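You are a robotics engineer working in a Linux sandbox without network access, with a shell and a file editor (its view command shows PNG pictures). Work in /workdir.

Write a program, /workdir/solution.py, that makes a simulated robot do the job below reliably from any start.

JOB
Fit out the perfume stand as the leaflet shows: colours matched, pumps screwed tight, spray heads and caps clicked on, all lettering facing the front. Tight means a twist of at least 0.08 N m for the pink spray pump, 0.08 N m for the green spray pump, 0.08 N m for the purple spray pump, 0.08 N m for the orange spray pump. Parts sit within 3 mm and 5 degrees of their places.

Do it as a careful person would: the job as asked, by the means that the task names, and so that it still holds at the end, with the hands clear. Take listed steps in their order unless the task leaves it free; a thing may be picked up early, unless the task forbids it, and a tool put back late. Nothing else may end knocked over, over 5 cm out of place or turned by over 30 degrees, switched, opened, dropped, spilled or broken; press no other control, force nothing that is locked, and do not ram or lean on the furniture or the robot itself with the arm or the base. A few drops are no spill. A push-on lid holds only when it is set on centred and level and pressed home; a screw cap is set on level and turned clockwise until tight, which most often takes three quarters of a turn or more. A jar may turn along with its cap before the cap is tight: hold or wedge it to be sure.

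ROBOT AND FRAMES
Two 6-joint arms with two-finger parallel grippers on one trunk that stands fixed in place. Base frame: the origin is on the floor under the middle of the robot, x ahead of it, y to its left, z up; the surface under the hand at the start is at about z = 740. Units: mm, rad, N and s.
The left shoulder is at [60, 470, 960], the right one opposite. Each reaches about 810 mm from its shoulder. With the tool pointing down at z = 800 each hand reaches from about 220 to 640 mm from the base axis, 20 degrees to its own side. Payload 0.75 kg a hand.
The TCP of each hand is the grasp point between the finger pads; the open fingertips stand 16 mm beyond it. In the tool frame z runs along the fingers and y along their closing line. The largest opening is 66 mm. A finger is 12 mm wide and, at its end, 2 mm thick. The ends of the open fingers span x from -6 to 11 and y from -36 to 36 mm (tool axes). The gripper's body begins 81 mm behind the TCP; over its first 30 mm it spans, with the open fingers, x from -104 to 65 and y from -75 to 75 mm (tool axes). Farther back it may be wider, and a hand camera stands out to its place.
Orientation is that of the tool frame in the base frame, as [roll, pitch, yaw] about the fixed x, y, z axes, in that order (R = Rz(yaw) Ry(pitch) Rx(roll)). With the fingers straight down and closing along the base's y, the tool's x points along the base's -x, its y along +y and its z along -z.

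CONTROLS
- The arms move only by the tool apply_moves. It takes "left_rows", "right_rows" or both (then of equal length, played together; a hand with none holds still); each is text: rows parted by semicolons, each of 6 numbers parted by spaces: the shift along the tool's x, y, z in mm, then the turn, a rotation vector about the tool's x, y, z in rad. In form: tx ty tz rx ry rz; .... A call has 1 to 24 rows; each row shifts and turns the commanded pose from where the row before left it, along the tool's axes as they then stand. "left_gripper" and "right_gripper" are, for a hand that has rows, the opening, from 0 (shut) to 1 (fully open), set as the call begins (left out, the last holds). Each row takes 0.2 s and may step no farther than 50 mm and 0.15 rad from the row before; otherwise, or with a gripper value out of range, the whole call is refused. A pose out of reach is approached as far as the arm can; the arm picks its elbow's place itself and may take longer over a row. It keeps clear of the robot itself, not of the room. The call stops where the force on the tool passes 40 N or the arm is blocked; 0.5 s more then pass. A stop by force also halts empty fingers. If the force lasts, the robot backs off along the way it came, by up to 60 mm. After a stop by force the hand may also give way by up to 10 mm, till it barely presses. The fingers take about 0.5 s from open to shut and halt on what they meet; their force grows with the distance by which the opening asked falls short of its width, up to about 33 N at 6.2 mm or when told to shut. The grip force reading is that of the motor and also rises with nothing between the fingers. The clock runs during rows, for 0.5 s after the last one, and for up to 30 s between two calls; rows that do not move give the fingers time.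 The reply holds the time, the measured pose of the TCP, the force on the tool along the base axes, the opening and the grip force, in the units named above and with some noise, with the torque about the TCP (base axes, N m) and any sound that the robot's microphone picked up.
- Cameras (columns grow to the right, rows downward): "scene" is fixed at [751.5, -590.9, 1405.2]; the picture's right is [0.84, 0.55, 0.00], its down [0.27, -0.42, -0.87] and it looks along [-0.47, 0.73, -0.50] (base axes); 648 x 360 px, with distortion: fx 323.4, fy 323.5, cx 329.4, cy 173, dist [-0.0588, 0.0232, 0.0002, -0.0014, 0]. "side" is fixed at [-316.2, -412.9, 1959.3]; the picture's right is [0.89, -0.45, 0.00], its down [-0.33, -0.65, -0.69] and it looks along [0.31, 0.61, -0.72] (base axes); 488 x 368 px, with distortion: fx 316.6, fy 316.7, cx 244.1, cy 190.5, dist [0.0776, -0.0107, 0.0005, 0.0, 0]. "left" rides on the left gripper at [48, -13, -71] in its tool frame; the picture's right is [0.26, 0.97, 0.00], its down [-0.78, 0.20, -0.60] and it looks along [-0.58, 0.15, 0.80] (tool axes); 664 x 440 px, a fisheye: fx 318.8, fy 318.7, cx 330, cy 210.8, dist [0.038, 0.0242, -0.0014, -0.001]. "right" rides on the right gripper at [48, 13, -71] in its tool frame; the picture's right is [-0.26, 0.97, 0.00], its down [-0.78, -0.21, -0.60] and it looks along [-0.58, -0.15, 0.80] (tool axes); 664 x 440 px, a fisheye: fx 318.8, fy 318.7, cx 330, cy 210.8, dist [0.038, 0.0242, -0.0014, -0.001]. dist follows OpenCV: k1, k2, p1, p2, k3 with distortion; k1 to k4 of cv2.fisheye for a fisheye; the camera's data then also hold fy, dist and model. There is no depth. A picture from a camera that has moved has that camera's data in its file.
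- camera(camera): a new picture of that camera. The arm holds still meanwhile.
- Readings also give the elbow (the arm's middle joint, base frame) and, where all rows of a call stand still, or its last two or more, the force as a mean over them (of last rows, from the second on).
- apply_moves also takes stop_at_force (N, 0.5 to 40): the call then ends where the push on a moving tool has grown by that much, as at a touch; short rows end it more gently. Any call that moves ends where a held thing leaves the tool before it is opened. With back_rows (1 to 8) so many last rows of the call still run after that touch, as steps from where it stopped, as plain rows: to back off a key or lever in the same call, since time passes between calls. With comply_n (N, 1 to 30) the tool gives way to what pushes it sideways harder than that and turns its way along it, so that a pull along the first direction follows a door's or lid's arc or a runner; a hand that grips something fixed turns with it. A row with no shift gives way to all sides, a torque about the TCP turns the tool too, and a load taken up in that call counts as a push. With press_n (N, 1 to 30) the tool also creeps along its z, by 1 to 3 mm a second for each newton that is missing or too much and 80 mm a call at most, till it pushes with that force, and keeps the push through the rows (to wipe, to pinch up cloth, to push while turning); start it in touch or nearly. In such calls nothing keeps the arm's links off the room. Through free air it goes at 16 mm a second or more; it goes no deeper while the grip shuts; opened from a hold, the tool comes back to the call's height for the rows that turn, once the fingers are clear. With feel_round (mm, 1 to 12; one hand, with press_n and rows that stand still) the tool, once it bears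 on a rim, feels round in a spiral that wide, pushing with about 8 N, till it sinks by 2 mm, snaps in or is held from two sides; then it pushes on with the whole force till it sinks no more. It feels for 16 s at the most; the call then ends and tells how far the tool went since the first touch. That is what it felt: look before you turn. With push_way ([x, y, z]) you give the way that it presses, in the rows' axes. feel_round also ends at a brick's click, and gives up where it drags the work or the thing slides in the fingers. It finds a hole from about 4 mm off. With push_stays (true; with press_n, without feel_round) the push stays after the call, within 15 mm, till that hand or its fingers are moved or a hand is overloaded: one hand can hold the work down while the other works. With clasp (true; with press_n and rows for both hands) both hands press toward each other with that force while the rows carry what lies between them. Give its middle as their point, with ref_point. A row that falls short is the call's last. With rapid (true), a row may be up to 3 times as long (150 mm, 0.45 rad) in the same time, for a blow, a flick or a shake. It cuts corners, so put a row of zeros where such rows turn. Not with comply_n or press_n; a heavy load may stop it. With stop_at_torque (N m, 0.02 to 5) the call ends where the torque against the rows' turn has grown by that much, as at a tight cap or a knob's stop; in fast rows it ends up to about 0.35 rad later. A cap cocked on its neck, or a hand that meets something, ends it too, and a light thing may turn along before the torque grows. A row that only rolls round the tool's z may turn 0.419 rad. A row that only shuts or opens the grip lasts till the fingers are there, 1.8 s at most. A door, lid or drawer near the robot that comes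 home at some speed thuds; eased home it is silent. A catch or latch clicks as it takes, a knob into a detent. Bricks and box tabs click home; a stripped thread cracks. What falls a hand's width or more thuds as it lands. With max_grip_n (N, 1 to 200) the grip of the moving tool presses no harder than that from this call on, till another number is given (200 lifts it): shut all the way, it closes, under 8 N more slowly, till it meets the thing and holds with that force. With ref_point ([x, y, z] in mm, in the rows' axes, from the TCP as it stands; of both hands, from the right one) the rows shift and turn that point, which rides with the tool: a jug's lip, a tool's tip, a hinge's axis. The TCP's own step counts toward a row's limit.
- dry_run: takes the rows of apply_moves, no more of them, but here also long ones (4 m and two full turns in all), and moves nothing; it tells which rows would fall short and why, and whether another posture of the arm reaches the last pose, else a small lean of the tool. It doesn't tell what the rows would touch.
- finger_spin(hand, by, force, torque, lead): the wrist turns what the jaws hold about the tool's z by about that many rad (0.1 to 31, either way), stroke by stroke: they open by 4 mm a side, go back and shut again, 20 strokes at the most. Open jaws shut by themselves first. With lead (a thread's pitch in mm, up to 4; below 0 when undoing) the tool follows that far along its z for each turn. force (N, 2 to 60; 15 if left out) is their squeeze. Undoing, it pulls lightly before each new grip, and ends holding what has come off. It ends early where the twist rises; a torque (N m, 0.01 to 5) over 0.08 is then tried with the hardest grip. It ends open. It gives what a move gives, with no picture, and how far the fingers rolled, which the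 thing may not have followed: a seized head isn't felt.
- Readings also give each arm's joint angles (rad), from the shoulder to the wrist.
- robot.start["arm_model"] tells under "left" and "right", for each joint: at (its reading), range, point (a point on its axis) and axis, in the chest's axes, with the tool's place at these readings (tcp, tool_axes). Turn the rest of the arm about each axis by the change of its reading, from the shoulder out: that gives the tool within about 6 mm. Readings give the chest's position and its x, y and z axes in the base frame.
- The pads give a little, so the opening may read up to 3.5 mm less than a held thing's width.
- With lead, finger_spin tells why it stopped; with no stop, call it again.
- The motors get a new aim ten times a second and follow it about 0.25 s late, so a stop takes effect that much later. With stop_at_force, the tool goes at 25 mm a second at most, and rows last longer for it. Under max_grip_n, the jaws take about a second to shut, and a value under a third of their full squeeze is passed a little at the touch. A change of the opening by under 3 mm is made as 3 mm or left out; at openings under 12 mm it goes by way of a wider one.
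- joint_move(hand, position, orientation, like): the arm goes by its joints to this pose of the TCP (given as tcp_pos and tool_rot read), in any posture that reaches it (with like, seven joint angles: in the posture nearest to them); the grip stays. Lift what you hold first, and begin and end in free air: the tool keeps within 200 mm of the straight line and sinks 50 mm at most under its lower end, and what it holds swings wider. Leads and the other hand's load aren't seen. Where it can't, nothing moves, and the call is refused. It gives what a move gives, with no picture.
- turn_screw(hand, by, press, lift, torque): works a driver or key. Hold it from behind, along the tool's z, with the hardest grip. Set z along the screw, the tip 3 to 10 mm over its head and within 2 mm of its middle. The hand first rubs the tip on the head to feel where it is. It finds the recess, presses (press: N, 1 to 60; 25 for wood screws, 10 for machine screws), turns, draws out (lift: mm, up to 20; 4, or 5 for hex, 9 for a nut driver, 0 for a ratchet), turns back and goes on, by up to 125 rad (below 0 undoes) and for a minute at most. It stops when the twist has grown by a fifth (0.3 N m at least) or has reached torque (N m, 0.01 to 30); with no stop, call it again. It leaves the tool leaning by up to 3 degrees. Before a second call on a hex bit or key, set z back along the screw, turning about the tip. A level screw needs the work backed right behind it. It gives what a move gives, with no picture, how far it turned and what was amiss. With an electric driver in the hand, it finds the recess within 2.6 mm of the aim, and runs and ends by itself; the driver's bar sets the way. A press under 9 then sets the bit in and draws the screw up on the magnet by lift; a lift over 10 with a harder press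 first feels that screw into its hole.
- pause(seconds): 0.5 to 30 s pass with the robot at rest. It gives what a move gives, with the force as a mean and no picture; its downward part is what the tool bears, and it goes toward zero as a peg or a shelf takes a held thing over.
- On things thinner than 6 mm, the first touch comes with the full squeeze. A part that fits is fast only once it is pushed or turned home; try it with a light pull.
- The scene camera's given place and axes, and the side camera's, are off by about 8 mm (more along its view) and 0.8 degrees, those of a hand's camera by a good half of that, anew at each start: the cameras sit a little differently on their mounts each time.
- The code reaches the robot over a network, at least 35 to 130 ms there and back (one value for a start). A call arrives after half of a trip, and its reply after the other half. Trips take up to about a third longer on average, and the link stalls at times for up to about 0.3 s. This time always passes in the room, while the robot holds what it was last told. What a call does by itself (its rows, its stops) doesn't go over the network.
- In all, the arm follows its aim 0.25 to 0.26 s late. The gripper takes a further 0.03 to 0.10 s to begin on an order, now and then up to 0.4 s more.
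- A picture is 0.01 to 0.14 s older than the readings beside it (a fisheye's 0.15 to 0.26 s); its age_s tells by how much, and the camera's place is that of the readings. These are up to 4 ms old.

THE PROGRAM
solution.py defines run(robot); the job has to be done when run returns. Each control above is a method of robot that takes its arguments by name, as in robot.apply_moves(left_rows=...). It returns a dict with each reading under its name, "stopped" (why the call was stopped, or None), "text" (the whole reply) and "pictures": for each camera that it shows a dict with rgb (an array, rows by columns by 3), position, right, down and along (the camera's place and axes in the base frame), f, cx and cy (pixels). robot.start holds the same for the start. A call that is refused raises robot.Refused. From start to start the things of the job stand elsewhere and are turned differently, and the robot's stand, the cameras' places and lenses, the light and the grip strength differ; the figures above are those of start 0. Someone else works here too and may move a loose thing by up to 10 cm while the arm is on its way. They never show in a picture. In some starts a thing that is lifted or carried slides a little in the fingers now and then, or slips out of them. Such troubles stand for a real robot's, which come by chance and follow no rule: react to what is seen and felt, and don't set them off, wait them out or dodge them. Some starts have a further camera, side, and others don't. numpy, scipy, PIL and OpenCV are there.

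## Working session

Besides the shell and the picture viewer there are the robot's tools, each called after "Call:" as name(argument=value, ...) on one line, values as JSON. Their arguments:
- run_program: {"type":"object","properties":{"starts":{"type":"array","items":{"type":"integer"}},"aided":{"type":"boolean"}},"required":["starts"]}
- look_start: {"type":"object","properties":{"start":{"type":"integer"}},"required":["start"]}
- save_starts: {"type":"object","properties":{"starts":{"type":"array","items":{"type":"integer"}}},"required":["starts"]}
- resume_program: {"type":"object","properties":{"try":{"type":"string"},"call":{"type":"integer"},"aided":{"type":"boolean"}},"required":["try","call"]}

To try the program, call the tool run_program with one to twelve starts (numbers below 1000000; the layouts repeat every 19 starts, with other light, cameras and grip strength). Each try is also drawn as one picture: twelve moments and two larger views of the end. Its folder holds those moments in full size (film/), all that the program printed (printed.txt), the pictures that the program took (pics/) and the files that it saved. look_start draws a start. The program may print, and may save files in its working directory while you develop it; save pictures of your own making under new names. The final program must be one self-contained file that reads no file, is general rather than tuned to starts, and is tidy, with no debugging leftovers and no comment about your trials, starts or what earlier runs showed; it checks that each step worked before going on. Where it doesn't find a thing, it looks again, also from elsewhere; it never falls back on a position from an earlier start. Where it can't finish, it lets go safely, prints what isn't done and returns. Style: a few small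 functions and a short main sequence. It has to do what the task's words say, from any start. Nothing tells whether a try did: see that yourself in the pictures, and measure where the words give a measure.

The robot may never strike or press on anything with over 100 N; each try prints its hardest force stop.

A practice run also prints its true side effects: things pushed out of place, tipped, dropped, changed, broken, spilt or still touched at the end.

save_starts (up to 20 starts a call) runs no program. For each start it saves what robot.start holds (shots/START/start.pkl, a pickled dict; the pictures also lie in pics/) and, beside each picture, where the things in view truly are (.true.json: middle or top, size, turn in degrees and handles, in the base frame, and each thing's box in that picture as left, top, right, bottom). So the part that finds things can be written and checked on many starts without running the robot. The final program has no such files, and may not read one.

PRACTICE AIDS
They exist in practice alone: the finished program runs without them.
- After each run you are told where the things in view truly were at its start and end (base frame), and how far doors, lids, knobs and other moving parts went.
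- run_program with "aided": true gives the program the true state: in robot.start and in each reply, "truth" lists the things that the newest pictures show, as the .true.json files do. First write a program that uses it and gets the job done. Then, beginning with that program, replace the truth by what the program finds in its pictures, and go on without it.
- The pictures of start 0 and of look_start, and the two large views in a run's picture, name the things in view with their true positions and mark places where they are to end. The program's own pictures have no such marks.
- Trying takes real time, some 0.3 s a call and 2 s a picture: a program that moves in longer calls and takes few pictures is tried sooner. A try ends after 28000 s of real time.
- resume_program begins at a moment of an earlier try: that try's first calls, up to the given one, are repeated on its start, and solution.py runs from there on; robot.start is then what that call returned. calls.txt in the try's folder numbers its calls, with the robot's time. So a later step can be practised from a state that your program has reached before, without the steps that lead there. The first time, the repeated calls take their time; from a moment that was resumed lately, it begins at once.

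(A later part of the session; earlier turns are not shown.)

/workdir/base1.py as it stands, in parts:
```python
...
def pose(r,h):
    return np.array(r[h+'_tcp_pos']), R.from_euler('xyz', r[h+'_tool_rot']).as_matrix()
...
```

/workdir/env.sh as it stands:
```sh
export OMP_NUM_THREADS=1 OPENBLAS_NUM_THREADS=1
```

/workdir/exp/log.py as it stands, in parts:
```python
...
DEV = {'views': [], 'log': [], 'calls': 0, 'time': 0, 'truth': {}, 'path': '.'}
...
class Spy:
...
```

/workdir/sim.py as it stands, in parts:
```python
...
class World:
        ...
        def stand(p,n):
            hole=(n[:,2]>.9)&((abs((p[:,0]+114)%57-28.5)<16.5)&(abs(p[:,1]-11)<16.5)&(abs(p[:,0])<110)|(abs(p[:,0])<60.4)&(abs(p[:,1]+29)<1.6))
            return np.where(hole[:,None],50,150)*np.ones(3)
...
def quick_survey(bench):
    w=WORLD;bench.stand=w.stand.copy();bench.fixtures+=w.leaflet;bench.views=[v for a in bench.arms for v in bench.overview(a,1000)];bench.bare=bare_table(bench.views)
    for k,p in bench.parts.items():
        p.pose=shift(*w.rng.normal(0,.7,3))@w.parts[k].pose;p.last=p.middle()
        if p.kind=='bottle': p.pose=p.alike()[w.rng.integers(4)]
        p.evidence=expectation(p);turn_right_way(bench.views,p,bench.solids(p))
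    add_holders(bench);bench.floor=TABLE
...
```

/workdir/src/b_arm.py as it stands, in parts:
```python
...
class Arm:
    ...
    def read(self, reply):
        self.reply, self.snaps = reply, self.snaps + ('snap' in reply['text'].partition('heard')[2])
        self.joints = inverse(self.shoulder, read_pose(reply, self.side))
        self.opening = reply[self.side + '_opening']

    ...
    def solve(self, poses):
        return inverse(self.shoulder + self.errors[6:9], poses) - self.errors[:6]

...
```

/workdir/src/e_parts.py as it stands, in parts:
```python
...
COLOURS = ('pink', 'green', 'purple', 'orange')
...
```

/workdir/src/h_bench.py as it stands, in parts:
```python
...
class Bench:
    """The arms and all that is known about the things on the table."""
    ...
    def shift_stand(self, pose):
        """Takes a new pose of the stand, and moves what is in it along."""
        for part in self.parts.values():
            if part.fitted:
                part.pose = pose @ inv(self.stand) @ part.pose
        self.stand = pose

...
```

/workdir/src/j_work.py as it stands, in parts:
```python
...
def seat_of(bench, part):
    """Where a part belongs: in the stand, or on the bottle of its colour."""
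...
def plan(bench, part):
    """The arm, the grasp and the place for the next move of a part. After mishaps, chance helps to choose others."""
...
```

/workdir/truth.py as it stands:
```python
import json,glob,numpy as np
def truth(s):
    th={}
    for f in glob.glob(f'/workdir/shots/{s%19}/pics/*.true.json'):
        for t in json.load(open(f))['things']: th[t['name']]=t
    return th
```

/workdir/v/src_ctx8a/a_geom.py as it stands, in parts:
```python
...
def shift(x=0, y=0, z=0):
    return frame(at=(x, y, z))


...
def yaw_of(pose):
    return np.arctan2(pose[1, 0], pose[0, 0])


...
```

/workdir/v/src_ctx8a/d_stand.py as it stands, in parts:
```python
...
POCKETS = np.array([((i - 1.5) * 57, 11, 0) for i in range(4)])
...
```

```bash
cd /workdir && cat src/j_work.py src/k_main.py exp/log.py
```

```text
# ---------------------------------------------------------------- carrying parts to their places

# A place: poses that are all the same to a part; how far above them it meets an opening and how far above them that
# guides it; and the forces that push it home. More than one force means that it has to click.
Place = collections.namedtuple('Place', 'poses entry guided forces')
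SEATS = {'bottle': (-20, 20, 20, [3]), 'pump': (63, 55, 18, [2]), 'head': (77.7, 6.5, 6.5, [9, 14, 19]),
         'cap': (59.9, 32, 13, [9, 14, 19]), 'plate': (-9, 27.7, 0, [3])}
THREAD, PITCH, TIGHT = 3 * np.pi, 3.2, 0.15
PLATE_TIP = rad(11)
BRUSH = 9.0  # The slot lies so near the caps that the usual margin round the hand has to be given up there.


def spun(part, pose):
    """The poses that differ from this one only by a turn that does not matter."""
    if part.kind not in ROUND:
        return [pose]
    if abs(pose[2, 2]) > 0.97:
        return [pose @ frame(rad(spin) * Z) for spin in range(0, 360, 15)]
    return [pose @ frame((np.arctan2(-pose[2, 0], pose[2, 1]) + roll) * Z) for roll in rad([0, -10, 10])]


def tipping(side):
    """The name plate goes in corner first. It is held near its upper end, and pivots there until it is level."""
    pivot = shift(side * PLATE_ASIDE, 0, HANDLES['plate'][0].height)
    return pivot @ frame(-side * PLATE_TIP * Y) @ inv(pivot)


def place_at(part, pose, *way):
    return Place([pose @ tipping(side) for side in (1, -1)] if part.kind == 'plate' else spun(part, pose), *way)


def seat_of(bench, part):
    """Where a part belongs: in the stand, or on the bottle of its colour."""
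    height, *way = SEATS[part.kind]
    if part.kind in ROUND:
        base = bench.parts['bottle', part.colour].pose
    else:
        base = bench.stand @ shift(*(SLOT if part.kind == 'plate' else POCKETS[COLOURS.index(part.colour)]))
    return place_at(part, base @ shift(z=height), *way)


def rests_for(bench, part, room):
    """Places to set a part down in between: on the bare table, or in the rack."""
    if part.kind == 'plate':
        return [place_at(part, pose, *SEATS['plate'][1:]) for pose in bench.holder]
    yaws, middle = rad(np.arange(0, 360, 30)), part.body.mean(0) * Z
    standing = [frame(yaw * Z) for yaw in {'bottle': yaws, 'pump': []}.get(part.kind, [0])]
    side_up = np.round(np.arctan2(part.pose[2, 0], part.pose[2, 1]) / (np.pi / 2)) * np.pi / 2
    lying = [frame(yaw * Z) @ frame(rad(100.5 if part.kind == 'pump' else 90) * X) @ frame(side_up * Z) for yaw in yaws
             if part.kind == 'pump' or part.pose[2, 2] < 0.5]
    poses = [shift(*spot - carry(turn, middle) * [1, 1, 0] - carry(turn, part.corners)[:, 2].min() * Z) @ turn
             for spot in bench.bare for turn in standing + lying]
    rests = [place_at(part, pose, 0, 0, [2]) for pose in poses
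             if room.gap(room.wide, shift(z=TRAY_TOP + 8), carry(pose, part.corners[::3]) * [1, 1, 0]) > 0]
    holes = [hole for hole in bench.holes if part.kind == 'pump' and room.gap(room.tight, shift(*hole), 5 * RING) > -5
             and (part is bench.held or norm(hole - part.pose[:3, 3]) > 15)]
    return rests + [place_at(part, shift(*hole), 48, 11, [2]) for hole in holes]


def place_costs(arms, part, handle, grasps, place, room):
    """For each arm and grasp, the cost at each of a place's poses."""
    poses, opening = np.array(place.poses), handle.width + 2 * handle.spare
    level = carry(poses[0], part.body)[:, 2].min() + 0.3
    tools = (poses[None] @ grasps[:, None]).reshape(-1, 4, 4)
    return hand_costs(arms, tools, room, opening, level, max(place.entry + 25, 50)).reshape(len(arms), len(grasps), -1)


def plan(bench, part):
    """The arm, the grasp and the place for the next move of a part. After mishaps, chance helps to choose others."""
    handles, back = HANDLES[part.kind], BRUSH * bench.stand[:3, 1] * (part.kind == 'plate')
    room = Room(bench.floor, bench.furniture() + [solid + back for solid in bench.solids(part)])
    grasps, extras = map(np.array, zip(*(grasps_of(part.kind, handle) for handle in handles)))
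    extras = extras[:, None] + np.random.default_rng(part.moves).uniform(0, 0.6 * min(part.mishaps, 3), (2, extras.shape[1]))

    def costs(place):
        return np.array([place_costs(bench.arms, part, *way, place, room) for way in zip(handles, grasps)])

    start = Place(spun(part, part.pose), 48 * (part.kind == 'pump' and part.pose[2, 2] > 0.9), 0, [])
    index, goal = first_leg(lambda place: (costs(place).min(-1) + extras / 2).ravel(),
                            start, seat_of(bench, part), rests_for(bench, part, room))
    if goal is None:
        lose(part, 'cannot be carried to its place')
    i, j, k = np.unravel_index(index, extras.shape)
    part.pose, pose = (place.poses[costs(place)[i, j, k].argmin()] for place in (start, goal))
    part.handle = handles[i]
    return bench.arms[j], grasps[i, k], goal._replace(poses=[pose])


def reach_round(bench, arm, tool, handle):
    """Lowers the open fingers round a part."""
    opening = handle.width + 2 * handle.spare
    bench.move(arm, shift(z=bench.clearance(tool, max(opening, arm.opening), 20)) @ tool, opening, rest=1)
    for _ in range(4):
        miss = arm.descend(tool, handle.depth * Z, 1.3)
        if norm(miss[:2]) < 2.5 and abs(miss[2]) < 2.2:
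            return
        if miss[2] > 7.5:
            break
        bench.rise(arm, 30)
    raise Blocked('the %s hand did not get to its place' % arm.side)


def squeeze(arm, part, force):
    arm.grip(0, 6, max_grip_n=force)
    note('grip', arm.opening, arm.reply[arm.side + '_gripper_force'])
    if not -2.5 < arm.opening - part.handle.width < 1.5:
        raise Trouble('the fingers did not close well on the ' + part.name)


def pick(bench, arm, part, grasp):
    """Takes a part and lifts it clear."""
    views = bench.look_along(arm, part.pose @ grasp, carry(part.pose, part.body))
    locate(bench, part, views)
    if turn_right_way(views, part, bench.solids(part)) or any(p.pose is None and not p.searches for p in bench.parts.values()):
        raise Trouble('things are not as they seemed')
    reach_round(bench, arm, part.pose @ grasp, part.handle)
    squeeze(arm, part, part.handle.force)
    off = inv(arm.tool()) @ part.pose @ grasp
    bench.held, bench.hold = part, frame(turn_of(off) * Y, off[:3, 3] * [1, 0, 1]) @ inv(grasp)
    bench.rise(arm)


def let_go(bench, arm):
    part = bench.held
    arm.relax()
    bench.held, part.pose = None, part.pose if part.fitted else arm.tool() @ bench.hold
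    part.last, part.inspected = part.middle(), False
    arm.grip(part.handle.width + (3.6 if part.kind == 'plate' else 2 * part.handle.spare))
    bench.rise(arm, 45)


def lower(bench, arm, place):
    """Lowers the held part into a place and pushes it home. Gives its pose there, or None."""
    part, pose = bench.held, place.poses[0]
    for _ in range(2):
        tool = shift(z=place.entry + 2) @ pose @ inv(bench.hold)
        bench.move(arm, shift(z=max(bench.clearance(tool, arm.opening, 0) - 10, 25)) @ tool, rest=1)
        if measure_hold(bench, [bench.picture(arm)]) < 3:
            break
    heights, tool = carry(pose, part.corners)[:, 2], pose @ inv(bench.hold)
    tip = carry(bench.hold, part.corners[heights < heights.min() + 0.5].mean(0))
    miss = arm.descend(shift(z=place.entry + 2) @ tool, tip, 1 if place.entry else 3)
    if miss[2] > 7.5 or place.entry and norm(miss[:2]) > 2.5:
        return None
    return slot_in(bench, arm, place) if part.kind == 'plate' else press_in(bench, arm, place, tip)


def press_in(bench, arm, place, tip):
    """Goes straight on down. A pump that is nearly home is never drawn back, as it would take its bottle along."""
    pose, clicks, snaps = place.poses[0], len(place.forces) > 1, arm.snaps
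    tool, last, home = pose @ inv(bench.hold), 4.5 if clicks else 2, 16 if bench.held.kind == 'pump' else 3
    for height in np.r_[np.arange(place.entry - 5, last + 3, -12), last] if place.entry else []:
        point = tip if height > place.guided else bench.hold[:3, 3]
        spot = carry(tool if height > place.guided - 6 else arm.tool(), point)
        short = arm.glide(point, np.r_[spot[:2], carry(tool, point)[2] + height])[2]
        if arm.snaps == snaps and short > (4.5 if clicks else 3) and height + short > home:
            return None
    for force in place.forces:
        left = arm.push(tool[2, 3], force)
        if arm.snaps > snaps or not clicks and left < home:
            return pose


def slot_in(bench, arm, place):
    """Wags the name plate's low corner down into the slot, feels that it is in, and levels the plate against the slot's end."""
    pose, side = place.poses[0], np.sign(place.poses[0][2, 0])
    tool, grip, ahead = pose @ inv(bench.hold), bench.held.handle.depth * Z, -side * unit(pose[:3, 0] * [1, 1, 0])
    path = arm.straight(shift(*(place.entry - 14) * Z + ahead) @ tool, 1)
    path[:, 5] += 0.016 * np.arcsin(np.sin(np.linspace(0, 4 * np.pi, len(path) + 1)[1:]))
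    arm.follow(path)
    note('wagged', carry(arm.tool(), grip) - carry(tool, grip))
    twists = [arm.roll(angle, 0.025) for angle in (0.04, -0.08, 0.04)]
    note('twists', twists)
    if twists[0] - twists[1] < 0.12:
        return None
    for height, press in ((11, 3.5), (3, 2.5)):
        arm.glide(grip, carry(tool, grip) + height * Z + press * ahead)
    if arm.push(tool[2, 3], place.forces[0]) < 4:
        bench.hold = inv(arm.tool()) @ pose @ inv(tipping(side))
        return arm.tool() @ bench.hold


def seat(bench, arm, place):
    """Puts the held part into its seat, measuring the two afresh before each attempt."""
    part = bench.held
    for attempt in range(8):
        before = seat_of(bench, part).poses[0]
        views = bench.look_along(arm, shift(z=0.3 * place.entry) @ place.poses[0] @ inv(bench.hold))
        measure_hold(bench, views)
        steady = measure_stand(bench, views)
        if steady and part.kind in ROUND:
            confirm_stack(bench, arm, views, part.colour)
        place = place._replace(poses=[seat_of(bench, part).poses[0] @ inv(before) @ place.poses[0]])
        if not steady:
            continue
        nudge = 0.35 * np.sqrt(attempt) * (attempt > 1) * frame(2.4 * attempt * Z)[:3, 0]
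        pose = lower(bench, arm, place._replace(poses=[shift(*nudge) @ place.poses[0]]))
        if pose is not None:
            part.pose, part.fitted, part.turned, part.tight = shift(*-nudge) @ pose, True, 0.0, False
            return let_go(bench, arm)
        arm.relax()
        bench.rise(arm)
    raise Trouble('the %s does not go into its seat' % part.name)


def set_down(bench, arm, place):
    """Sets the held part down at a rest."""
    if lower(bench, arm, place) is None and (place.entry or arm.tool()[2, 3] > (place.poses[0] @ inv(bench.hold))[2, 3] + 8):
        raise Trouble('the %s does not go into its rest' % bench.held.name)
    let_go(bench, arm)


def transfer(bench, part):
    """Carries a part to its seat, or to a rest from which it gets there more easily."""
    inspect(bench, part)
    arm, grasp, place = plan(bench, part)
    final = any(np.allclose(place.poses[0], pose) for pose in seat_of(bench, part).poses)
    note('TRANSFER', part.name, arm.side, 'lean', np.degrees(np.arccos(-np.array([(p @ grasp)[2, 2] for p in (part.pose, place.poses[0])]).clip(-1, 1))), final, place.poses[0][:3, 3])
    pick(bench, arm, part, grasp)
    (seat if final else set_down)(bench, arm, place)
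    if final:
        check_seat(bench, arm, part)


def upright_grasp(bench, pump):
    """The arm and the tool pose that are most in line with a pump, with the wrist wound back."""
    spot = carry(pump.pose, pump.handle.height * Z)
    for lean in range(15):
        for arm in sorted(bench.arms, key=lambda arm: norm(arm.shoulder - spot) - 100 * (arm in bench.out)):
            joints = arm.solve(leaning(arm, spot, lean) @ down() @ shift(z=-pump.handle.depth))
            tool = arm.tool(np.r_[joints[:5], -2.7])
            if not np.isnan(joints).any() and arm.reaches(tool, 0.1) and arm.reaches(shift(z=45) @ tool):
                note('SCREW', pump.name, arm.side, lean)
                return arm, tool
    raise Trouble('no hand can turn the ' + pump.name)


def screw(bench, pump):
    """Turns a pump clockwise, stroke by stroke, until the fingers slip on it at their hardest grip."""
    arm, tool = upright_grasp(bench, pump)
    before = pump.pose
    views = bench.look_along(arm, tool @ frame(2.7 * Z))
    if not measure_stand(bench, views):
        raise Trouble('the stand has been moved')
    confirm_stack(bench, arm, views, pump.colour)
    tool = shift(*(pump.pose - before)[:3, 3]) @ tool @ shift(-PAD * (THREAD < pump.turned < THREAD + 1.5))
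    reach_round(bench, arm, tool, pump.handle)
    while True:
        angle = min(THREAD + 0.55 - pump.turned if pump.turned < THREAD else 0.7 * (pump.turned - THREAD), 5.3)
        sink = np.clip(THREAD - pump.turned, 0, angle) * PITCH / 2 / np.pi
        squeeze(arm, pump, 200)
        twist = arm.roll(angle, 0.23 if angle > 2 else 0.1, sink)
        pump.turned, pump.pose, tool = pump.turned + angle, shift(z=-sink) @ pump.pose, shift(z=-sink) @ tool
        note('stroke', np.degrees(pump.turned), twist, arm.opening, arm.tool()[:3, 3] - tool[:3, 3], arm.reply['text'].partition('heard')[2])
        pump.tight = pump.turned > THREAD and twist > TIGHT
        arm.grip(31)
        if pump.turned > THREAD:
            return bench.rise(arm, 45)
        arm.roll(-angle, 0.41)
        if norm(arm.tool()[:3, 3] - tool[:3, 3]) > 1.5:
            bench.rise(arm)
            reach_round(bench, arm, tool, pump.handle)


def check_seat(bench, arm, part):
    """Looks at a part that has gone in without a click. A bottle with its label the wrong way counts as loose again."""
    if part.kind == 'plate':
        views = bench.look_along(arm, shift(z=-30) @ arm.tool())
        measure_stand(bench, views)
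        check_plate(bench, views, part)
    if part.kind == 'bottle':
        views = [bench.picture(arm)]
        if not measure_stack(bench, views, part.colour):
            views = bench.look_along(arm, shift(z=-30) @ arm.tool())
            measure_stand(bench, views)
            confirm_stack(bench, arm, views, part.colour)
        turn_right_way(views, part, bench.solids(part))
        inspect(bench, part)
        part.fitted = part.pose[:3, 1] @ bench.stand[:3, 1] > 0.9


def recover(bench):
    """Frees the hand after a mishap: what it still holds is set down, and it rises clear."""
    for arm in list(bench.out) if bench.upsets else []:
        part = bench.held
        if part and arm.opening < part.handle.width / 2:
            part.pose, part.last, bench.held = None, arm.tool()[:3, 3], None
        if bench.held is None:
            arm.grip(min(arm.opening + 10, OPEN))
        arm.relax()
        bench.rise(arm, 30)
        if bench.held:
            room, grasp, chance = bench.room(), inv(bench.hold)[None], np.random.default_rng(bench.upsets)
            options = [(cost + norm(pose[:3, 3] - arm.tool()[:3, 3]) / 200 + (bench.upsets - 1) * chance.uniform(), place._replace(poses=[pose]))
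                       for place in rests_for(bench, part, room)
                       for pose, cost in zip(place.poses, place_costs([arm], part, part.handle, grasp, place, room)[0, 0]) if cost < np.inf]
            if not options:
                raise Trouble('there is no place to set the %s down' % part.name)
            set_down(bench, arm, min(options, key=lambda option: option[0])[1])
    bench.upsets = 0


# ---------------------------------------------------------------- the job

STEPS = ('bottle', 'pump', 'head', 'cap', 'plate')


def next_part(bench):
    """The part to work on, in the leaflet's order. One that gives trouble waits for the others of its kind."""
    due = [part for part in bench.parts.values() if not part.done() and part.mishaps < 8 and part.moves < 16
           and (part.kind not in ROUND or bench.parts[STEPS[STEPS.index(part.kind) - 1], part.colour].done())]
    return min(due, key=lambda part: (STEPS.index(part.kind), part.mishaps // 2), default=None)


def work_on(bench, part):
    recover(bench)
    search(bench, part)
    if part.pose is None:
        raise Trouble('the %s is not to be seen' % part.name)
    (screw if part.fitted else transfer)(bench, part)


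def withdraw(bench):
    recover(bench)
    for arm in bench.arms:
        bench.park(arm)


def attempt(bench, step, *arguments):
    """Does a step, and tells whether it worked."""
    try:
        step(bench, *arguments)
        return True
    except (Trouble, bench.arms[0].robot.Refused, ValueError) as trouble:
        note('TROUBLE', trouble, '' if isinstance(trouble, Trouble) else traceback.format_exc())
        print(trouble)
        bench.upsets += 1
        return False


def run(robot):
    bench = Bench(robot)
    surveyed = any(attempt(bench, survey) for _ in range(2))
    while surveyed and next_part(bench):
        part = next_part(bench)
        part.moves += 1
        part.mishaps += not attempt(bench, work_on, part)
    any(attempt(bench, withdraw) for _ in range(3))
    print('Not done:', ', '.join(part.name for part in bench.parts.values() if not part.done()) or 'nothing')


import pickle, traceback, time, os
np.set_printoptions(precision=2, suppress=True, linewidth=250)
DBG = []
DEV = {'views': [], 'log': [], 'calls': 0, 'time': 0, 'truth': {}, 'path': '.'}
def note(*a):
    if DBG and a[0] not in ('glide', 'lead'):
        DEV['log'].append(('DBG', list(DBG))); DBG.clear()
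    DEV['log'].append((DEV['calls'], DEV['time'], len(DEV['views']), a))
    fmt = lambda x: '%.2f' % x if isinstance(x, (float, np.floating)) else '(' + ' '.join(map(fmt, x)) + ')' if isinstance(x, (tuple, list)) else str(x)
    with open(DEV['path'] + '/trace.txt', 'a') as f: f.write('c%d t%.0f v%d ' % (DEV['calls'], DEV['time'], len(DEV['views'])) + ' '.join(map(fmt, a)) + '\n')
LIMIT = 1e9
class TimeUp(BaseException): pass
class Spy:
    def __init__(s, robot): s.robot, s.start, s.Refused = robot, robot.start, robot.Refused
    def apply_moves(s, **k):
        r = s.robot.apply_moves(**k); DEV['calls'] += 1; DEV['time'] = r['time']
        if r['time'] > LIMIT: raise TimeUp
        extra = [l for l in r['text'].split('\n') if l and not l.startswith(('time', 'left', 'right', 'chest'))]
        if extra or r['stopped']: note('TEXT', r['stopped'], ' '.join(extra))
        DEV.setdefault('moves', []).append((DEV['calls'], k, {x: v for x, v in r.items() if x not in ('pictures', 'truth')}))
        return r
    def camera(s, **k):
        r = s.robot.camera(**k); DEV['calls'] += 1
        DEV['truth'] = {**DEV['truth'], **{t['name']: t for t in r.get('truth') or []}}
        return r
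_view_init = View.__init__
def _init(self, arm, picture=None):
    picture = picture or arm.robot.camera(camera=arm.side)['pictures'][arm.side]
    _view_init(self, arm, picture)
    self.index = len(DEV['views']); b = DEV['bench']
    DEV['views'].append(dict(side=arm.side, joints=arm.joints, opening=arm.opening, errors=arm.errors.copy(), tag='survey' if b.floor > TABLE else 'work', time=DEV['time'],
        truth=DEV['truth'], stand=b.stand, hold=b.hold, held=b.held and b.held.name, poses={p.name: (p.pose, p.fitted) for p in b.parts.values()},
        picture={**picture, 'rgb': cv2.imencode('.webp', picture['rgb'], [cv2.IMWRITE_WEBP_QUALITY, 97])[1]}))
View.__init__ = _init
_bench_init = Bench.__init__
def _binit(self, robot):
    _bench_init(self, robot); DEV['bench'] = self
Bench.__init__ = _binit
def dump(robot):
    b = DEV['bench']
    D = {k: v for k, v in DEV.items() if k != 'bench'}
    D.update(start=dict(robot.start), errors=[a.errors for a in b.arms], white=[a.white for a in b.arms], fixtures=b.fixtures, bare=b.bare, holes=b.holes, holder=b.holder)
    D['log'] = [x if x[0] == 'DBG' else (*x[:3], tuple(str(y) if isinstance(y, Exception) else y for y in x[3])) for x in D['log']]
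    pickle.dump(D, open(DEV['path'] + '/dev.pkl', 'wb'))
_survey = survey
def survey(bench):
    _survey(bench); DEV['stand'] = bench.stand; note('SURVEYED', len(bench.bare), 'cpu', time.process_time())
_run = run
def run(robot):
    try: _run(Spy(robot))
    except TimeUp: note('TIME UP')
    except Exception: note('CRASH', traceback.format_exc()); raise
    finally:
        note('END', 'cpu', time.process_time(), [p.name for p in DEV['bench'].parts.values() if not p.done()]); dump(robot)
```

```bash
cd /workdir && cat sim.py allsim.sh && ls exp v | head -100 && cat dev.py
```

```text
# crude stand-in world with a renderer, for offline checks of the logic
import glob,sys,pickle,os,shutil
from truth import truth
exec(''.join(open(f).read() for f in sorted(glob.glob('/workdir/src/*.py'))+['/workdir/exp/log.py']))
NAMES={'bottle':'%s perfume bottle','pump':'%s spray pump','head':'%s spray head','cap':'%s perfume cap','plate':'name plate%.0s'}
HEIGHT={'bottle':(0,70),'pump':(-48,27),'head':(0,14),'cap':(0,39.4),'plate':(0,22)}
RGB={'pink':(215,80,130),'green':(50,150,70),'purple':(110,60,170),'orange':(220,95,30),'gold':(200,160,60)}
def faces(c): return np.unique(ConvexHull(c).equations.round(4),axis=0).astype(np.float32)
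FACES={k:[faces(c[::2] if len(c)>100 and 0 else c) for c,_ in v] for k,v in PIECES.items()}
class Refused(Exception): pass
class World:
    Refused=Refused
    def __init__(s,n,mishaps=False):
        s.start=st=pickle.load(open(f'/workdir/shots/{n%19}/start.pkl','rb'));st['text']='';T=truth(n);s.rng=np.random.default_rng(n);s.t=0;s.mishaps=mishaps
        s.arms={h:Arm(s,h) for h in('left','right')}
        s.cmd={h:read_pose(st,h) for h in s.arms};s.op={h:66. for h in s.arms};s.held=None;s.force=0;s.twist=0
        t=T['tester stand'];s.stand=frame(rad(t['yaw'])*Z,(*t['centre'][:2],770));s.parts={}
        g=T['green spray pump'];G=frame(rad(g['yaw']+90)*Z,(*g['centre'][:2],0))
        T['orange perfume cap']=dict(centre=carry(G,(-75,135,767.7)),yaw=0,tilt=0);T['orange spray head']=dict(centre=carry(G,(-140,90,755)),yaw=0,tilt=0)
        for k in STEPS:
            for c in COLOURS if k!='plate' else ['gold']:
                t=T[NAMES[k]%c];p=Part(k,c);p.pose=frame(rad(t['yaw'])*Z,t['centre'])@frame(rad(t['tilt'])*X)@frame(s.rng.integers(4)*np.pi/2*Z*(t['tilt']>5))@shift(z=-sum(HEIGHT[k])/2);p.snapped=False;s.parts[k,c]=p
        for f in glob.glob('/workdir/v/det_*.pkl'):
            if int(f.split('start')[1][:-4])%19==n%19:
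                for name,P in pickle.load(open(f,'rb'))['poses'].items():
                    c,k=name.split()
                    if P is not None and P[2,2]<.5 and k!='head':
                        p=s.parts[k,c];az=np.arctan2(P[1,2],P[0,2]);p.pose=frame((az+np.pi/2)*Z,P[:3,3])@frame(rad(100 if k=='pump' else 90)*X)@frame(s.rng.integers(4)*np.pi/2*Z)
        P=s.parts['plate','gold'].pose
        s.fix=[(carry(G,block(15,89,740,801)+[0,67.5,0]),(150,150,150)),(carry(G,block(90,95,740,748)+[-70,67.5,0]),(120,125,130)),(carry(P,block(66,9,-9,8)),(140,140,140))]
        s.holes=[carry(G,(0,45*i,801)) for i in range(4)];s.holder=P
        foot=shift(s.stand[0,3]+200,s.stand[1,3]);s.leaflet=[carry(foot, block(70 - 0.18 * z, 235, TABLE, TABLE + z + 15) + (64 + 0.18 * z) * X) for z in range(0, 300, 15)]
        s.inside=None;s.rays={};s.warned=set()
    def warn(s,*a):
        if a[:2] not in s.warned: note('!!SIM',*a)
        s.warned.add(a[:2])
    def floor_for(s,p):
        """lowest z of the part's origin here"""
        o=p.pose[:3,3];low=(carry(p.pose,p.corners)-o)[:,2].min();up=p.pose[2,2]>.98;seat=None
        if p.kind in('bottle','plate'):
            spots=[s.stand@shift(*q) for q in (POCKETS if p.kind=='bottle' else [SLOT])]+([s.holder@shift(z=9)] if p.kind=='plate' else [])
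            for q in spots:
                d=carry(inv(q),carry(p.pose,np.zeros(3)))
                if up and abs(d[1])<1.5 and abs(d[0])<2: return q[2,3]+SEATS[p.kind][0],q@shift(z=SEATS[p.kind][0])
        else:
            b=s.parts['bottle',p.colour].pose
            if up and norm((o-b[:3,3])[:2])<2 and b[2,2]>.9:
                h={'pump':63-4.8*min(p.turned/THREAD,1),'head':77.7+6.5*(not p.snapped),'cap':59.9+1.5*(not p.snapped)}[p.kind]
                return b[2,3]+h,b@shift(z=h)
            if up and norm((o-b[:3,3])[:2])<12 and b[2,2]>.9: return b[2,3]+SEATS[p.kind][0]+SEATS[p.kind][1],None
            for q in s.holes:
                if up and p.kind=='pump' and norm((o-q)[:2])<3: return 801,shift(*q)
        d=carry(inv(s.stand),o)
        if abs(d[0])<120 and abs(d[1])<42: return 770-low,None
        for c,_ in s.fix:
            if outside([c],np.array([[o[0],o[1],744]]))[0]<0: return c[:,2].max()-low,None
        return 740-low,None
    def drop(s):
        h,p,hold=s.held;s.held=None
        if s.inside is not None and p.pose[2,3]<s.inside[1]: p.pose[:2,3]=s.inside[0][:2,3]
        s.inside=None;z,seat=s.floor_for(p)
        if p.pose[2,3]-z>4: s.warn('fell',p.name,p.pose[2,3]-z)
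        ang=np.degrees(np.arccos(p.pose[2,2].clip(-1,1)))
        if ang<15: p.pose=frame(yaw_of(p.pose)*Z,p.pose[:3,3])
        p.pose[2,3]=z
        if seat is not None: p.pose[:3,3]=seat[:3,3]
        if seat is not None and p.kind in('bottle','plate'): p.pose=seat@frame(np.round(yaw_of(inv(seat)@p.pose)/np.pi*2)*np.pi/2*Z)
    def apply_moves(s,**k):
        text='';stopped=None;s.t+=.5
        for h,a in s.arms.items():
            if h+'_rows' not in k: continue
            rows=k[h+'_rows'].split(';');assert 1<=len(rows)<=24;s.t+=.2*len(rows)
            if h+'_gripper' in k:
                w=k[h+'_gripper']*66;assert 0<=w<=66.001;T=a.tool()
                if w<s.op[h] and not(s.held and s.held[0]==h):
                    for p,H in [(p,H) for p in s.parts.values() for H in HANDLES[p.kind]]:
                        c=carry(inv(T)@p.pose,H.height*Z)
                        if abs(c[1])<s.op[h]/2 and abs(c[0]-PAD)<(25 if p.kind=='plate' else 8) and abs(c[2]-H.depth)<6 and w<H.width:
                            note('   sim grasp',p.name,c-[PAD,0,H.depth]);s.seated=s.floor_for(p)[1] is not None and p.kind=='pump' and p.pose[2,3]>803
                            p.handle=H;s.held=h,p,shift(y=-c[1])@inv(T)@p.pose;w=H.width-.6;break
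                elif s.held and s.held[0]==h:
                    if w>s.held[1].handle.width: s.drop()
                    else: w=s.op[h]
                s.op[h]=w
            for row in rows:
                v=np.array(row.split(),float);assert norm(v[:3])<=50 and (norm(v[3:])<=.15 or (abs(v[5])<=.419 and not v[3:5].any())),row
                s.cmd[h]=s.cmd[h]@frame(v[3:],v[:3]);aim=inverse(a.shoulder,s.cmd[h])
                if np.isnan(aim).any() or not within_limits(aim,-.12): s.warn('limits',str(np.round(aim,1)));s.cmd[h]=a.tool();continue
                a.joints=a.outcome([aim+s.rng.normal(0,.0004,6)]);s.force=0
                if s.held and s.held[0]==h:
                    _,p,hold=s.held
                    if s.seated and abs(v[5])>.05 and not v[3:5].any():
                        p.turned+=v[5];s.twist=.21 if p.turned>THREAD else .08;p.pose[2,3]=s.floor_for(p)[0];s.held=h,p,inv(a.tool())@p.pose;continue
                    was=p.pose;p.pose=a.tool()@hold;z,seat=s.floor_for(p)
                    if seat is None and s.inside is not None and p.pose[2,3]<s.inside[1]: q=p.pose;p.pose=s.inside[0].copy();z,seat=s.floor_for(p);p.pose=q
                    s.inside=None if seat is None else (seat,seat[2,3]+(SEATS[p.kind][1] if p.kind!='head' else 2.5))
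                    pen=z-p.pose[2,3]
                    if pen>0:
                        pre=a.preload(a.joints,1);give=(a.tool()@hold)[2,3]-(a.tool(a.joints+pre)@hold)[2,3];s.force=pen/give
                        if s.force>12 and seat is not None and p.kind in('head','cap') and not p.snapped: p.snapped=True;text='heard: snap';z-={'head':6.5,'cap':1.5}[p.kind];pen=max(z-p.pose[2,3],0)
                        if s.force>30: s.warn('force',p.name,s.force)
                        a.joints=a.joints-pre*pen/give;p.pose=a.tool()@hold
                    if s.mishaps and not s.seated and p.pose[2,3]-z>30 and s.rng.random()<.004:
                        s.held=None;p.pose=frame(s.rng.uniform(0,6)*Z,p.pose[:3,3])@frame(np.pi/2*X*(p.kind!='plate'));p.pose[2,3]=s.floor_for(p)[0];s.op[h]=0;stopped='the held thing left the tool';note('   sim slip',p.name,p.pose[:3,3]);break
                T=a.tool();pts=carry(T,np.vstack([finger_points(s.op[h]),BODY]))
                if pts[:,2].min()<740: s.warn('table',str(int(s.t)),pts[:,2].min())
                for p in s.parts.values():
                    if (not s.held or p is not s.held[1]) and norm(p.middle()-T[:3,3])<200:
                        for name,q in (('finger',pts),)+((('load',carry(s.held[1].pose,s.held[1].corners)),) if s.held and s.held[1].colour!=p.colour else ()):
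                            l=carry(inv(p.pose),q);l=l[norm(l,axis=1)<90]
                            if len(l):
                                d=min((l@f[:,:3].T+f[:,3]).max(1).min() for f in FACES[p.kind])
                                if d<-.8: s.warn(name+' hits',p.name,d)
        r={'stopped':stopped,'time':s.t,'text':text}
        for h,a in s.arms.items():
            P=a.tool();r[h+'_tcp_pos']=P[:3,3];r[h+'_tool_rot']=Rotation.from_matrix(P[:3,:3]).as_euler('xyz');r[h+'_opening']=s.op[h];r[h+'_gripper_force']=0;r[h+'_contact_force']=[0,0,s.force];r[h+'_wrist_torque']=[0,0,s.twist]
        return r
    def camera(s,camera):
        a=s.arms[camera];a.opening=s.op[camera];pic=dict(s.start['pictures'][camera]);v=View.__new__(View);_view_init(v,a,pic);H,W=pic['rgb'].shape[:2];K=2
        if camera not in s.rays: s.rays[camera]=(v.ray((np.stack(np.meshgrid(np.arange(W*K),np.arange(H*K)),-1)+.5)/K-.5)@v.eye[:3,:3]).astype(np.float32)
        R=s.rays[camera];img=np.empty((H*K,W*K,3),np.float32);img[:]=(205,175,125);dep=np.full((H*K,W*K),1e9,np.float32)
        def solid(pose,corners,F,shade):
            M=inv(pose)@v.eye;c=carry(inv(M),corners)
            if (c[:,2]<=0).all(): return
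            px=v.lens(np.vstack([c,(c+c[::-1])/2,(c+np.roll(c,1,0))/2,(c+np.roll(c,2,0))/2,(c+np.roll(c,4,0))/2]))*K;lo=np.clip(px.min(0)-14,0,(W*K,H*K)).astype(int);hi=np.clip(px.max(0)+14,0,(W*K,H*K)).astype(int)
            if (hi<=lo).any(): return
            sl=np.s_[lo[1]:hi[1],lo[0]:hi[0]];d=R[sl]@M[:3,:3].T.astype(np.float32);o=M[:3,3].astype(np.float32);h=F[:,:3]@o+F[:,3]
            tin=np.zeros(d.shape[:2],np.float32);tout=np.full(d.shape[:2],1e9,np.float32);face=np.zeros(d.shape[:2],int)
            for i,f in enumerate(F):
                dn=d@f[:3]
                with np.errstate(all='ignore'): t=-h[i]/dn
                if h[i]>0: t=np.where(dn<0,t,1e9);face[t>tin]=i;tin=np.maximum(tin,t)
                else: tout=np.minimum(tout,np.where(dn>0,t,1e9))
            m=(tin<tout)&(tin<dep[sl])&(tin<1e8)
            n=F[face[m],:3];col=shade(o+d[m]*tin[m][:,None],n)*(.78+.22*(n@pose[:3,:3].T)@[.3,.35,.89])[:,None]
            img[sl][m]=col;dep[sl][m]=tin[m]
        def stand(p,n):
            hole=(n[:,2]>.9)&((abs((p[:,0]+114)%57-28.5)<16.5)&(abs(p[:,1]-11)<16.5)&(abs(p[:,0])<110)|(abs(p[:,0])<60.4)&(abs(p[:,1]+29)<1.6))
            return np.where(hole[:,None],50,150)*np.ones(3)
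        c=block(120,42.5,-30,0);solid(s.stand,c,faces(c),stand)
        for c,col in s.fix: solid(np.eye(4),c,faces(c),lambda p,n:np.tile(col,(len(p),1)))
        for P in s.parts.values():
            def shade(p,n):
                col=np.tile(np.array(RGB[P.colour] if painted else (225,225,225),float),(len(p),1))
                if P.kind=='bottle': col[(n[:,1]<-.9)&(p[:,2]>35)&(p[:,2]<55)&(abs(p[:,0])<13)]=230
                if P.kind in('cap','head'): col[(n[:,2]<-.9)&(norm(p[:,:2],axis=1)<HANDLES[P.kind][0].width*.3)]*=.4
                if P.kind=='plate': col[(n[:,1]<-.9)&(p[:,2]>10)&(p[:,2]<17)&(p[:,0]%7<3)]*=.4
                return col
            for (c,painted),F in zip(P.pieces,FACES[P.kind]): solid(P.pose,c,F,shade)
        for fg in fingers(s.op[camera]):
            c=np.vstack(fg[:2]);solid(a.tool(),c,faces(c),lambda p,n:np.full((len(p),3),40))
        pic['rgb']=(cv2.resize(img,(W,H),interpolation=cv2.INTER_AREA)+s.rng.normal(0,2,(H,W,1))).clip(0,255).astype('u1');s.t+=.1
        return {'pictures':{camera:pic}}
    def verdict(s):
        bad=[]
        for (k,c),p in s.parts.items():
            i=0 if k=='plate' else COLOURS.index(c);goal=s.stand@shift(*(SLOT-9*Z if k=='plate' else POCKETS[i]+Z*{'bottle':-20,'pump':38.2,'head':57.7,'cap':39.9}[k]))
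            d=inv(goal)@p.pose
            if norm(d[:3,3])>1 or (k in('bottle','plate') and d[0,0]<.99): bad.append((p.name,d[:3,3].round(1)))
        return bad
def quick_survey(bench):
    w=WORLD;bench.stand=w.stand.copy();bench.fixtures+=w.leaflet;bench.views=[v for a in bench.arms for v in bench.overview(a,1000)];bench.bare=bare_table(bench.views)
    for k,p in bench.parts.items():
        p.pose=shift(*w.rng.normal(0,.7,3))@w.parts[k].pose;p.last=p.middle()
        if p.kind=='bottle': p.pose=p.alike()[w.rng.integers(4)]
        p.evidence=expectation(p);turn_right_way(bench.views,p,bench.solids(p))
    add_holders(bench);bench.floor=TABLE
if __name__=='__main__':
    for n in map(int,sys.argv[2:]):
        DEV.update(views=[],log=[],calls=0,path='/workdir/v/sim%d'%n);shutil.rmtree(DEV['path'],ignore_errors=True);os.makedirs(DEV['path'])
        WORLD=World(n,'m' in sys.argv[1]);t0=time.time()
        if 'q' in sys.argv[1]: _survey=quick_survey
        run(WORLD);print(n,'calls',DEV['calls'],'views',len(DEV['views']),'sim s',round(WORLD.t),'cpu',round(time.time()-t0),'BAD',WORLD.verdict(),'WARN',WORLD.warned,flush=True)
#!/bin/sh
# allsim.sh mode "list1" "list2"
cd /workdir; . ./env.sh
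timeout 570 python sim.py $1 $2 > v/o1.txt 2>&1 & timeout 570 python sim.py $1 $3 > v/o2.txt 2>&1; wait
cat v/o1.txt v/o2.txt | grep -v "Not done: nothing" | sed "s/('finger hits', '\(green\|purple\) cap')//" | cut -c1-260 | uniq -c
exp:
aid.py
common.py
e1.py
e2.py
e3.py
e4.py
e5.py
e6.py
e7.py
e8.py
e9.py
lim.py
log.py
press.py
survey0.py

v:
004_start3.png
004_start4.png
a.png
a.txt
b.png
b.txt
dead18.pkl
det_010_start19.pkl
det_010_start21.pkl
det_010_start22.pkl
det_010_start24.pkl
det_010_start28.pkl
det_010_start29.pkl
det_010_start30.pkl
det_010_start33.pkl
det_010_start35.pkl
det_010_start37.pkl
det_011_start12.pkl
det_012_start1.pkl
det_012_start4.pkl
dev.pkl
h0.png
h1.png
h2.png
h3.png
m.png
m2.png
o1.txt
o2.txt
sc0.png
sc1.png
seq18.pkl
show.png
sim0
sim1
sim10
sim11
sim12
sim13
sim14
sim15
sim16
sim17
sim18
sim2
sim3
sim4
sim5
sim6
sim7
sim8
sim9
src_ctx5
src_ctx7a
src_ctx8a
tops.pkl
trace.txt
import pickle,glob,json,os,sys,time
from mont import mont
from truth import truth
import traceback
DBG=[]
def note(*a): pass
exec(''.join(open(f).read() for f in sorted(glob.glob('/workdir/src/*.py'))))
np.set_printoptions(precision=2, suppress=True, linewidth=200)
class FakeRobot:
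    def __init__(s,start): s.start=start
def startof(s): return pickle.load(open(f'/workdir/shots/{s}/start.pkl','rb'))
def draw(view,edges=(),s=1,gamma=1,mask=False):
    im=(255*(view.image[...,::-1]/255).clip(0,1)**gamma).astype('u1')
    im=cv2.resize(im,None,fx=s,fy=s,interpolation=cv2.INTER_CUBIC)
    if mask:
        c,_=cv2.findContours(cv2.resize(view.free,None,fx=s,fy=s).astype('u1'),cv2.RETR_LIST,cv2.CHAIN_APPROX_NONE);cv2.drawContours(im,c,-1,(255,255,0),1)
    for e in edges:
        if e.view is not view: continue
        for u,hit,fr in zip(e.found-e.offsets[:,None]*e.normals,e.hits(),e.free):
            cv2.circle(im,tuple(np.round((u+.5)*s-.5).astype(int)),1,(0,255,0) if hit else (0,0,255) if fr else (255,0,0),-1)
    return im
def load(run,errors=True):
    D=pickle.load(open(glob.glob(f'/workdir/runs/{run}/dev.pkl')[0],'rb'))
    arms={h:Arm(FakeRobot(D['start']),h) for h in ('left','right')};views=[]
    if errors and 'errors' in D:
        for a,e in zip(arms.values(),D['errors']): a.errors=e
    for i,v in enumerate(D['views']):
        a=arms[v['side']];a.joints,a.opening=v['joints'],v['opening']
        w=View(a,{**v['picture'],'rgb':cv2.imdecode(v['picture']['rgb'],1)});w.tag=v['tag'];w.index=i;w.truth=v['truth'];views.append(w)
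    return D,arms,views
def crop(v,p,mm=55,size=300,im=None,s=1):
    u=v.project(np.array(p,float));r=mm*320/norm(np.array(p)-v.eye[:3,3])
    up=v.project(np.array(p,float)+Z)-u;a=np.arctan2(up[0],-up[1]);k=size/2/r/s;u=(u+.5)*s-.5
    R=k*np.array([[np.cos(a),np.sin(a)],[-np.sin(a),np.cos(a)]])
    return cv2.warpAffine(v.image[...,::-1].clip(0,255).astype('u1') if im is None else im,np.c_[R,size/2-R@u],(size,size),flags=cv2.INTER_CUBIC)
HEIGHT={'bottle':(0,70),'pump':(-48,27),'head':(0,14),'cap':(0,39),'plate':(0,22)}
def true_pose(t):
    k=t['name'].split()[-1];lo,hi=HEIGHT[k]
    return frame(rad(t['yaw'])*Z,t['centre'])@shift(z=-(lo+hi)/2)
def prep(run):
    D,arms,views=load(run)
    for a in arms.values(): a.white=white_of([v for v in views if v.arm is a and v.tag=='survey'],D['stand'])
    return D,arms,views
```

```bash
cd /workdir && . ./env.sh && cat > t50.py <<'EOF'
import sys
sys.argv=sys.argv[:1]+['x']
src=open('/workdir/sim.py').read().split("if __name__")[0]
exec(src)
DEV['path']='/workdir/v'
def fill(bench):
    for (k,c),p in bench.parts.items():
        if k=='plate': continue
        p.pose=bench.stand@shift(*POCKETS[COLOURS.index(c)]+Z*{'bottle':-20,'pump':38.2,'head':57.7,'cap':39.9}[k]);p.fitted=p.tight=True
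for n in range(19):
    DEV.update(views=[],log=[],calls=0)
    WORLD=World(n);b=Bench(Spy(WORLD));quick_survey(b);fill(b)
    pl=b.parts['plate','gold'];out=[]
    P0=pl.pose.copy();S0=b.stand.copy()
    for dz,ds in((0,0),(-4,0),(4,0),(0,-4),(0,4)):
        pl.pose=shift(z=dz)@P0;b.shift_stand(shift(z=ds)@S0)
        try:
            arm,grasp,place=plan(b,pl)
            final=any(np.allclose(place.poses[0],p) for p in seat_of(b,pl).poses)
            lean=np.degrees(np.arccos(-np.array([(p @ grasp)[2, 2] for p in (pl.pose, place.poses[0])]).clip(-1, 1)))
            cost=[x for x in DEV['log'] if x[0]!='DBG' and x[3][0]=='plan'][-1][3][1]
            out.append('%s %s %s %.1f'%(arm.side[0],lean.round(),'F' if final else 'rest',cost))
            if not dz and not ds: q=arm.solve(np.array([pl.pose@grasp,place.poses[0]@grasp]));al=(place.poses[0]@grasp)[:3,0]@b.stand[:3,0]
        except Trouble as t: out.append(str(t))
    print(n,'stand',S0[:2,3].round(),round(np.degrees(yaw_of(S0))),'plate',P0[:2,3].round(),round(np.degrees(yaw_of(P0))),out);print('     ',q.round(2).tolist())
EOF
timeout 560 python t50.py
```

```text
0 stand [395.  93.] 110 plate [315. 360.] -91 ['l [ 0. 11.] F 2.4', 'l [ 0. 11.] F 2.4', 'l [ 0. 11.] F 2.4', 'l [ 0. 11.] F 2.4', 'l [ 0. 11.] F 2.4']
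      [[-0.26, 0.2, 2.43, 0.0, 0.51, -1.81], [-0.79, 0.78, 1.29, -0.1, 0.9, 0.49]]
1 stand [416. 142.] -108 plate [277. 388.] -95 ['l [5. 6.] F 2.4', 'l [5. 6.] F 2.4', 'l [5. 6.] F 2.4', 'l [5. 6.] F 2.4', 'l [5. 6.] F 2.4']
      [[-0.59, 0.19, 2.47, 0.15, 0.54, 0.94], [-0.81, 0.63, 1.57, -0.12, 0.89, 1.15]]
2 stand [498.  53.] 85 plate [362. 269.] -89 ['l [30. 19.] F 5.3', 'l [30. 19.] F 5.3', 'l [30. 19.] F 5.3', 'l [30. 19.] F 5.4', 'l [30. 19.] F 5.3']
      [[-0.85, 0.7, 1.6, 0.34, 1.27, 0.53], [-0.58, 0.99, 0.9, -0.33, 1.11, -1.93]]
3 stand [323.  -9.] -113 plate [235. 232.] -86 ['l [ 0. 11.] F 2.2', 'l [ 0. 11.] F 2.2', 'l [ 0. 11.] F 2.2', 'l [ 0. 11.] F 2.2', 'l [ 0. 11.] F 2.2']
      [[-1.0, 0.34, 2.18, -0.0, 0.62, 0.5], [-1.1, 0.81, 1.24, -0.18, 0.98, 0.96]]
4 stand [320. -74.] -90 plate [217. 219.] -98 ['l [20.  9.] F 4.0', 'l [5. 6.] F 4.1', 'l [20.  9.] F 3.9', 'l [20.  9.] F 4.0', 'l [20.  9.] F 4.0']
      [[-0.69, 0.17, 2.59, -0.99, 0.36, 1.95], [-1.12, 0.81, 1.23, -0.08, 0.96, 0.5]]
5 stand [367.  44.] -95 plate [235. 309.] -91 ['l [5. 6.] F 2.2', 'l [5. 6.] F 2.2', 'l [5. 6.] F 2.2', 'l [5. 6.] F 2.2', 'l [5. 6.] F 2.2']
      [[-0.9, 0.24, 2.37, 0.1, 0.61, 0.6], [-1.01, 0.79, 1.25, -0.07, 1.01, 0.68]]
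6 stand [353. -57.] -86 plate [262. 181.] -81 ['l [5. 6.] F 3.8', 'l [5. 6.] F 3.9', 'l [5. 6.] F 3.8', 'l [5. 6.] F 3.9', 'l [5. 6.] F 3.8']
      [[-0.88, 0.28, 2.29, -0.09, 0.49, 0.61], [-1.1, 1.02, 0.81, 0.04, 1.41, 0.39]]
7 stand [413.  46.] -83 plate [336. 291.] -90 ['l [ 0. 11.] F 2.3', 'l [ 0. 11.] F 2.3', 'l [ 0. 11.] F 2.3', 'l [ 0. 11.] F 2.3', 'l [ 0. 11.] F 2.3']
      [[-0.68, 0.39, 2.09, -0.0, 0.66, 0.89], [-0.92, 0.85, 1.15, -0.12, 0.98, 0.58]]
8 stand [427.  81.] -74 plate [331. 338.] -89 ['l [ 0. 11.] F 2.2', 'l [ 0. 11.] F 2.2', 'l [ 0. 11.] F 2.2', 'l [ 0. 11.] F 2.2', 'l [ 0. 11.] F 2.2']
      [[-0.33, 0.25, 2.35, -0.0, 0.55, 1.22], [-0.87, 0.81, 1.24, 0.08, 1.27, 0.39]]
9 stand [475.  56.] -98 plate [367. 326.] -100 ['l [5. 6.] F 2.9', 'l [5. 6.] F 2.9', 'l [5. 6.] F 2.9', 'l [10.  1.] F 2.9', 'l [5. 6.] F 2.9']
      [[-0.27, 0.33, 2.19, -0.15, 0.61, 1.6], [-0.79, 0.91, 1.03, 0.09, 1.27, 0.89]]
10 stand [316.  55.] -140 plate [209. 287.] -92 ['l [ 0. 11.] F 14.1', 'l [10.  1.] rest 44.6', 'l [ 0. 11.] F 14.0', 'l [ 0. 11.] F 14.1', 'l [ 0. 11.] F 14.1']
      [[-0.77, 0.09, 2.63, -0.0, 0.42, 0.84], [-1.03, 0.62, 1.61, 0.23, 0.96, 1.27]]
11 stand [452.  92.] 102 plate [312. 328.] -74 ['l [10.  1.] F 2.8', 'l [10.  1.] F 2.8', 'l [10.  1.] F 2.8', 'l [10.  1.] F 2.8', 'l [10.  1.] F 2.8']
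      [[-0.66, 0.38, 2.12, 0.14, 0.79, -2.62], [-0.69, 0.83, 1.17, 0.01, 1.15, 0.67]]
12 stand [408. -43.] -103 plate [302. 199.] -94 ['l [20.  9.] F 3.9', 'l [15.  4.] F 4.0', 'l [20.  9.] F 3.9', 'l [20.  9.] F 3.9', 'l [20.  9.] F 3.9']
      [[-0.57, 0.31, 2.31, -0.75, 0.46, 1.74], [-0.92, 0.9, 1.04, -0.14, 1.1, 0.94]]
13 stand [413.  92.] -92 plate [349. 350.] -87 ['l [ 0. 11.] F 2.3', 'l [ 0. 11.] F 2.3', 'l [ 0. 11.] F 2.3', 'l [ 0. 11.] F 2.3', 'l [ 0. 11.] F 2.3']
      [[-0.51, 0.34, 2.17, -0.0, 0.63, 1.01], [-0.86, 0.72, 1.4, -0.17, 0.88, 0.84]]
14 stand [456. -10.] -79 plate [384. 240.] -90 ['l [20.  9.] F 3.8', 'l [20.  9.] F 3.8', 'l [20.  9.] F 3.8', 'l [20.  9.] F 3.8', 'l [20.  9.] F 3.8']
      [[-0.34, 0.4, 2.13, -0.63, 0.58, -1.39], [-0.86, 0.87, 1.11, -0.09, 1.02, -2.58]]
15 stand [512. 140.] -105 plate [394. 396.] -83 ['l [ 0. 11.] F 2.4', 'l [ 0. 11.] F 2.4', 'l [ 0. 11.] F 2.4', 'l [ 0. 11.] F 2.4', 'l [ 0. 11.] F 2.4']
      [[-0.33, 0.4, 2.07, -0.0, 0.67, 1.12], [-0.65, 0.84, 1.18, -0.2, 1.06, 1.27]]
16 stand [308.  -8.] -116 plate [234. 240.] -90 ['l [ 0. 11.] F 2.2', 'l [ 0. 11.] F 2.2', 'l [ 0. 11.] F 2.2', 'l [ 0. 11.] F 2.2', 'l [ 0. 11.] F 2.2']
      [[-1.0, 0.32, 2.21, -0.0, 0.61, 0.57], [-1.13, 0.78, 1.29, -0.18, 0.96, 0.99]]
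17 stand [318.  84.] -101 plate [230. 341.] -87 ['l [ 0. 11.] F 2.3', 'l [ 0. 11.] F 2.3', 'l [ 0. 11.] F 2.3', 'l [ 0. 11.] F 2.3', 'l [ 0. 11.] F 2.3']
      [[-0.78, 0.16, 2.51, -0.0, 0.48, 0.74], [-1.03, 0.58, 1.68, -0.19, 0.75, 0.86]]
18 stand [344. -81.] 159 plate [263. 215.] -95 ['l [15.  4.] F 3.6', 'l [15.  4.] F 3.6', 'l [15.  4.] F 3.6', 'l [15.  4.] F 3.6', 'l [15.  4.] F 3.6']
      [[-1.06, 0.51, 1.89, 0.18, 0.97, 0.48], [-1.12, 0.93, 0.99, 0.05, 1.18, 2.37]]
```

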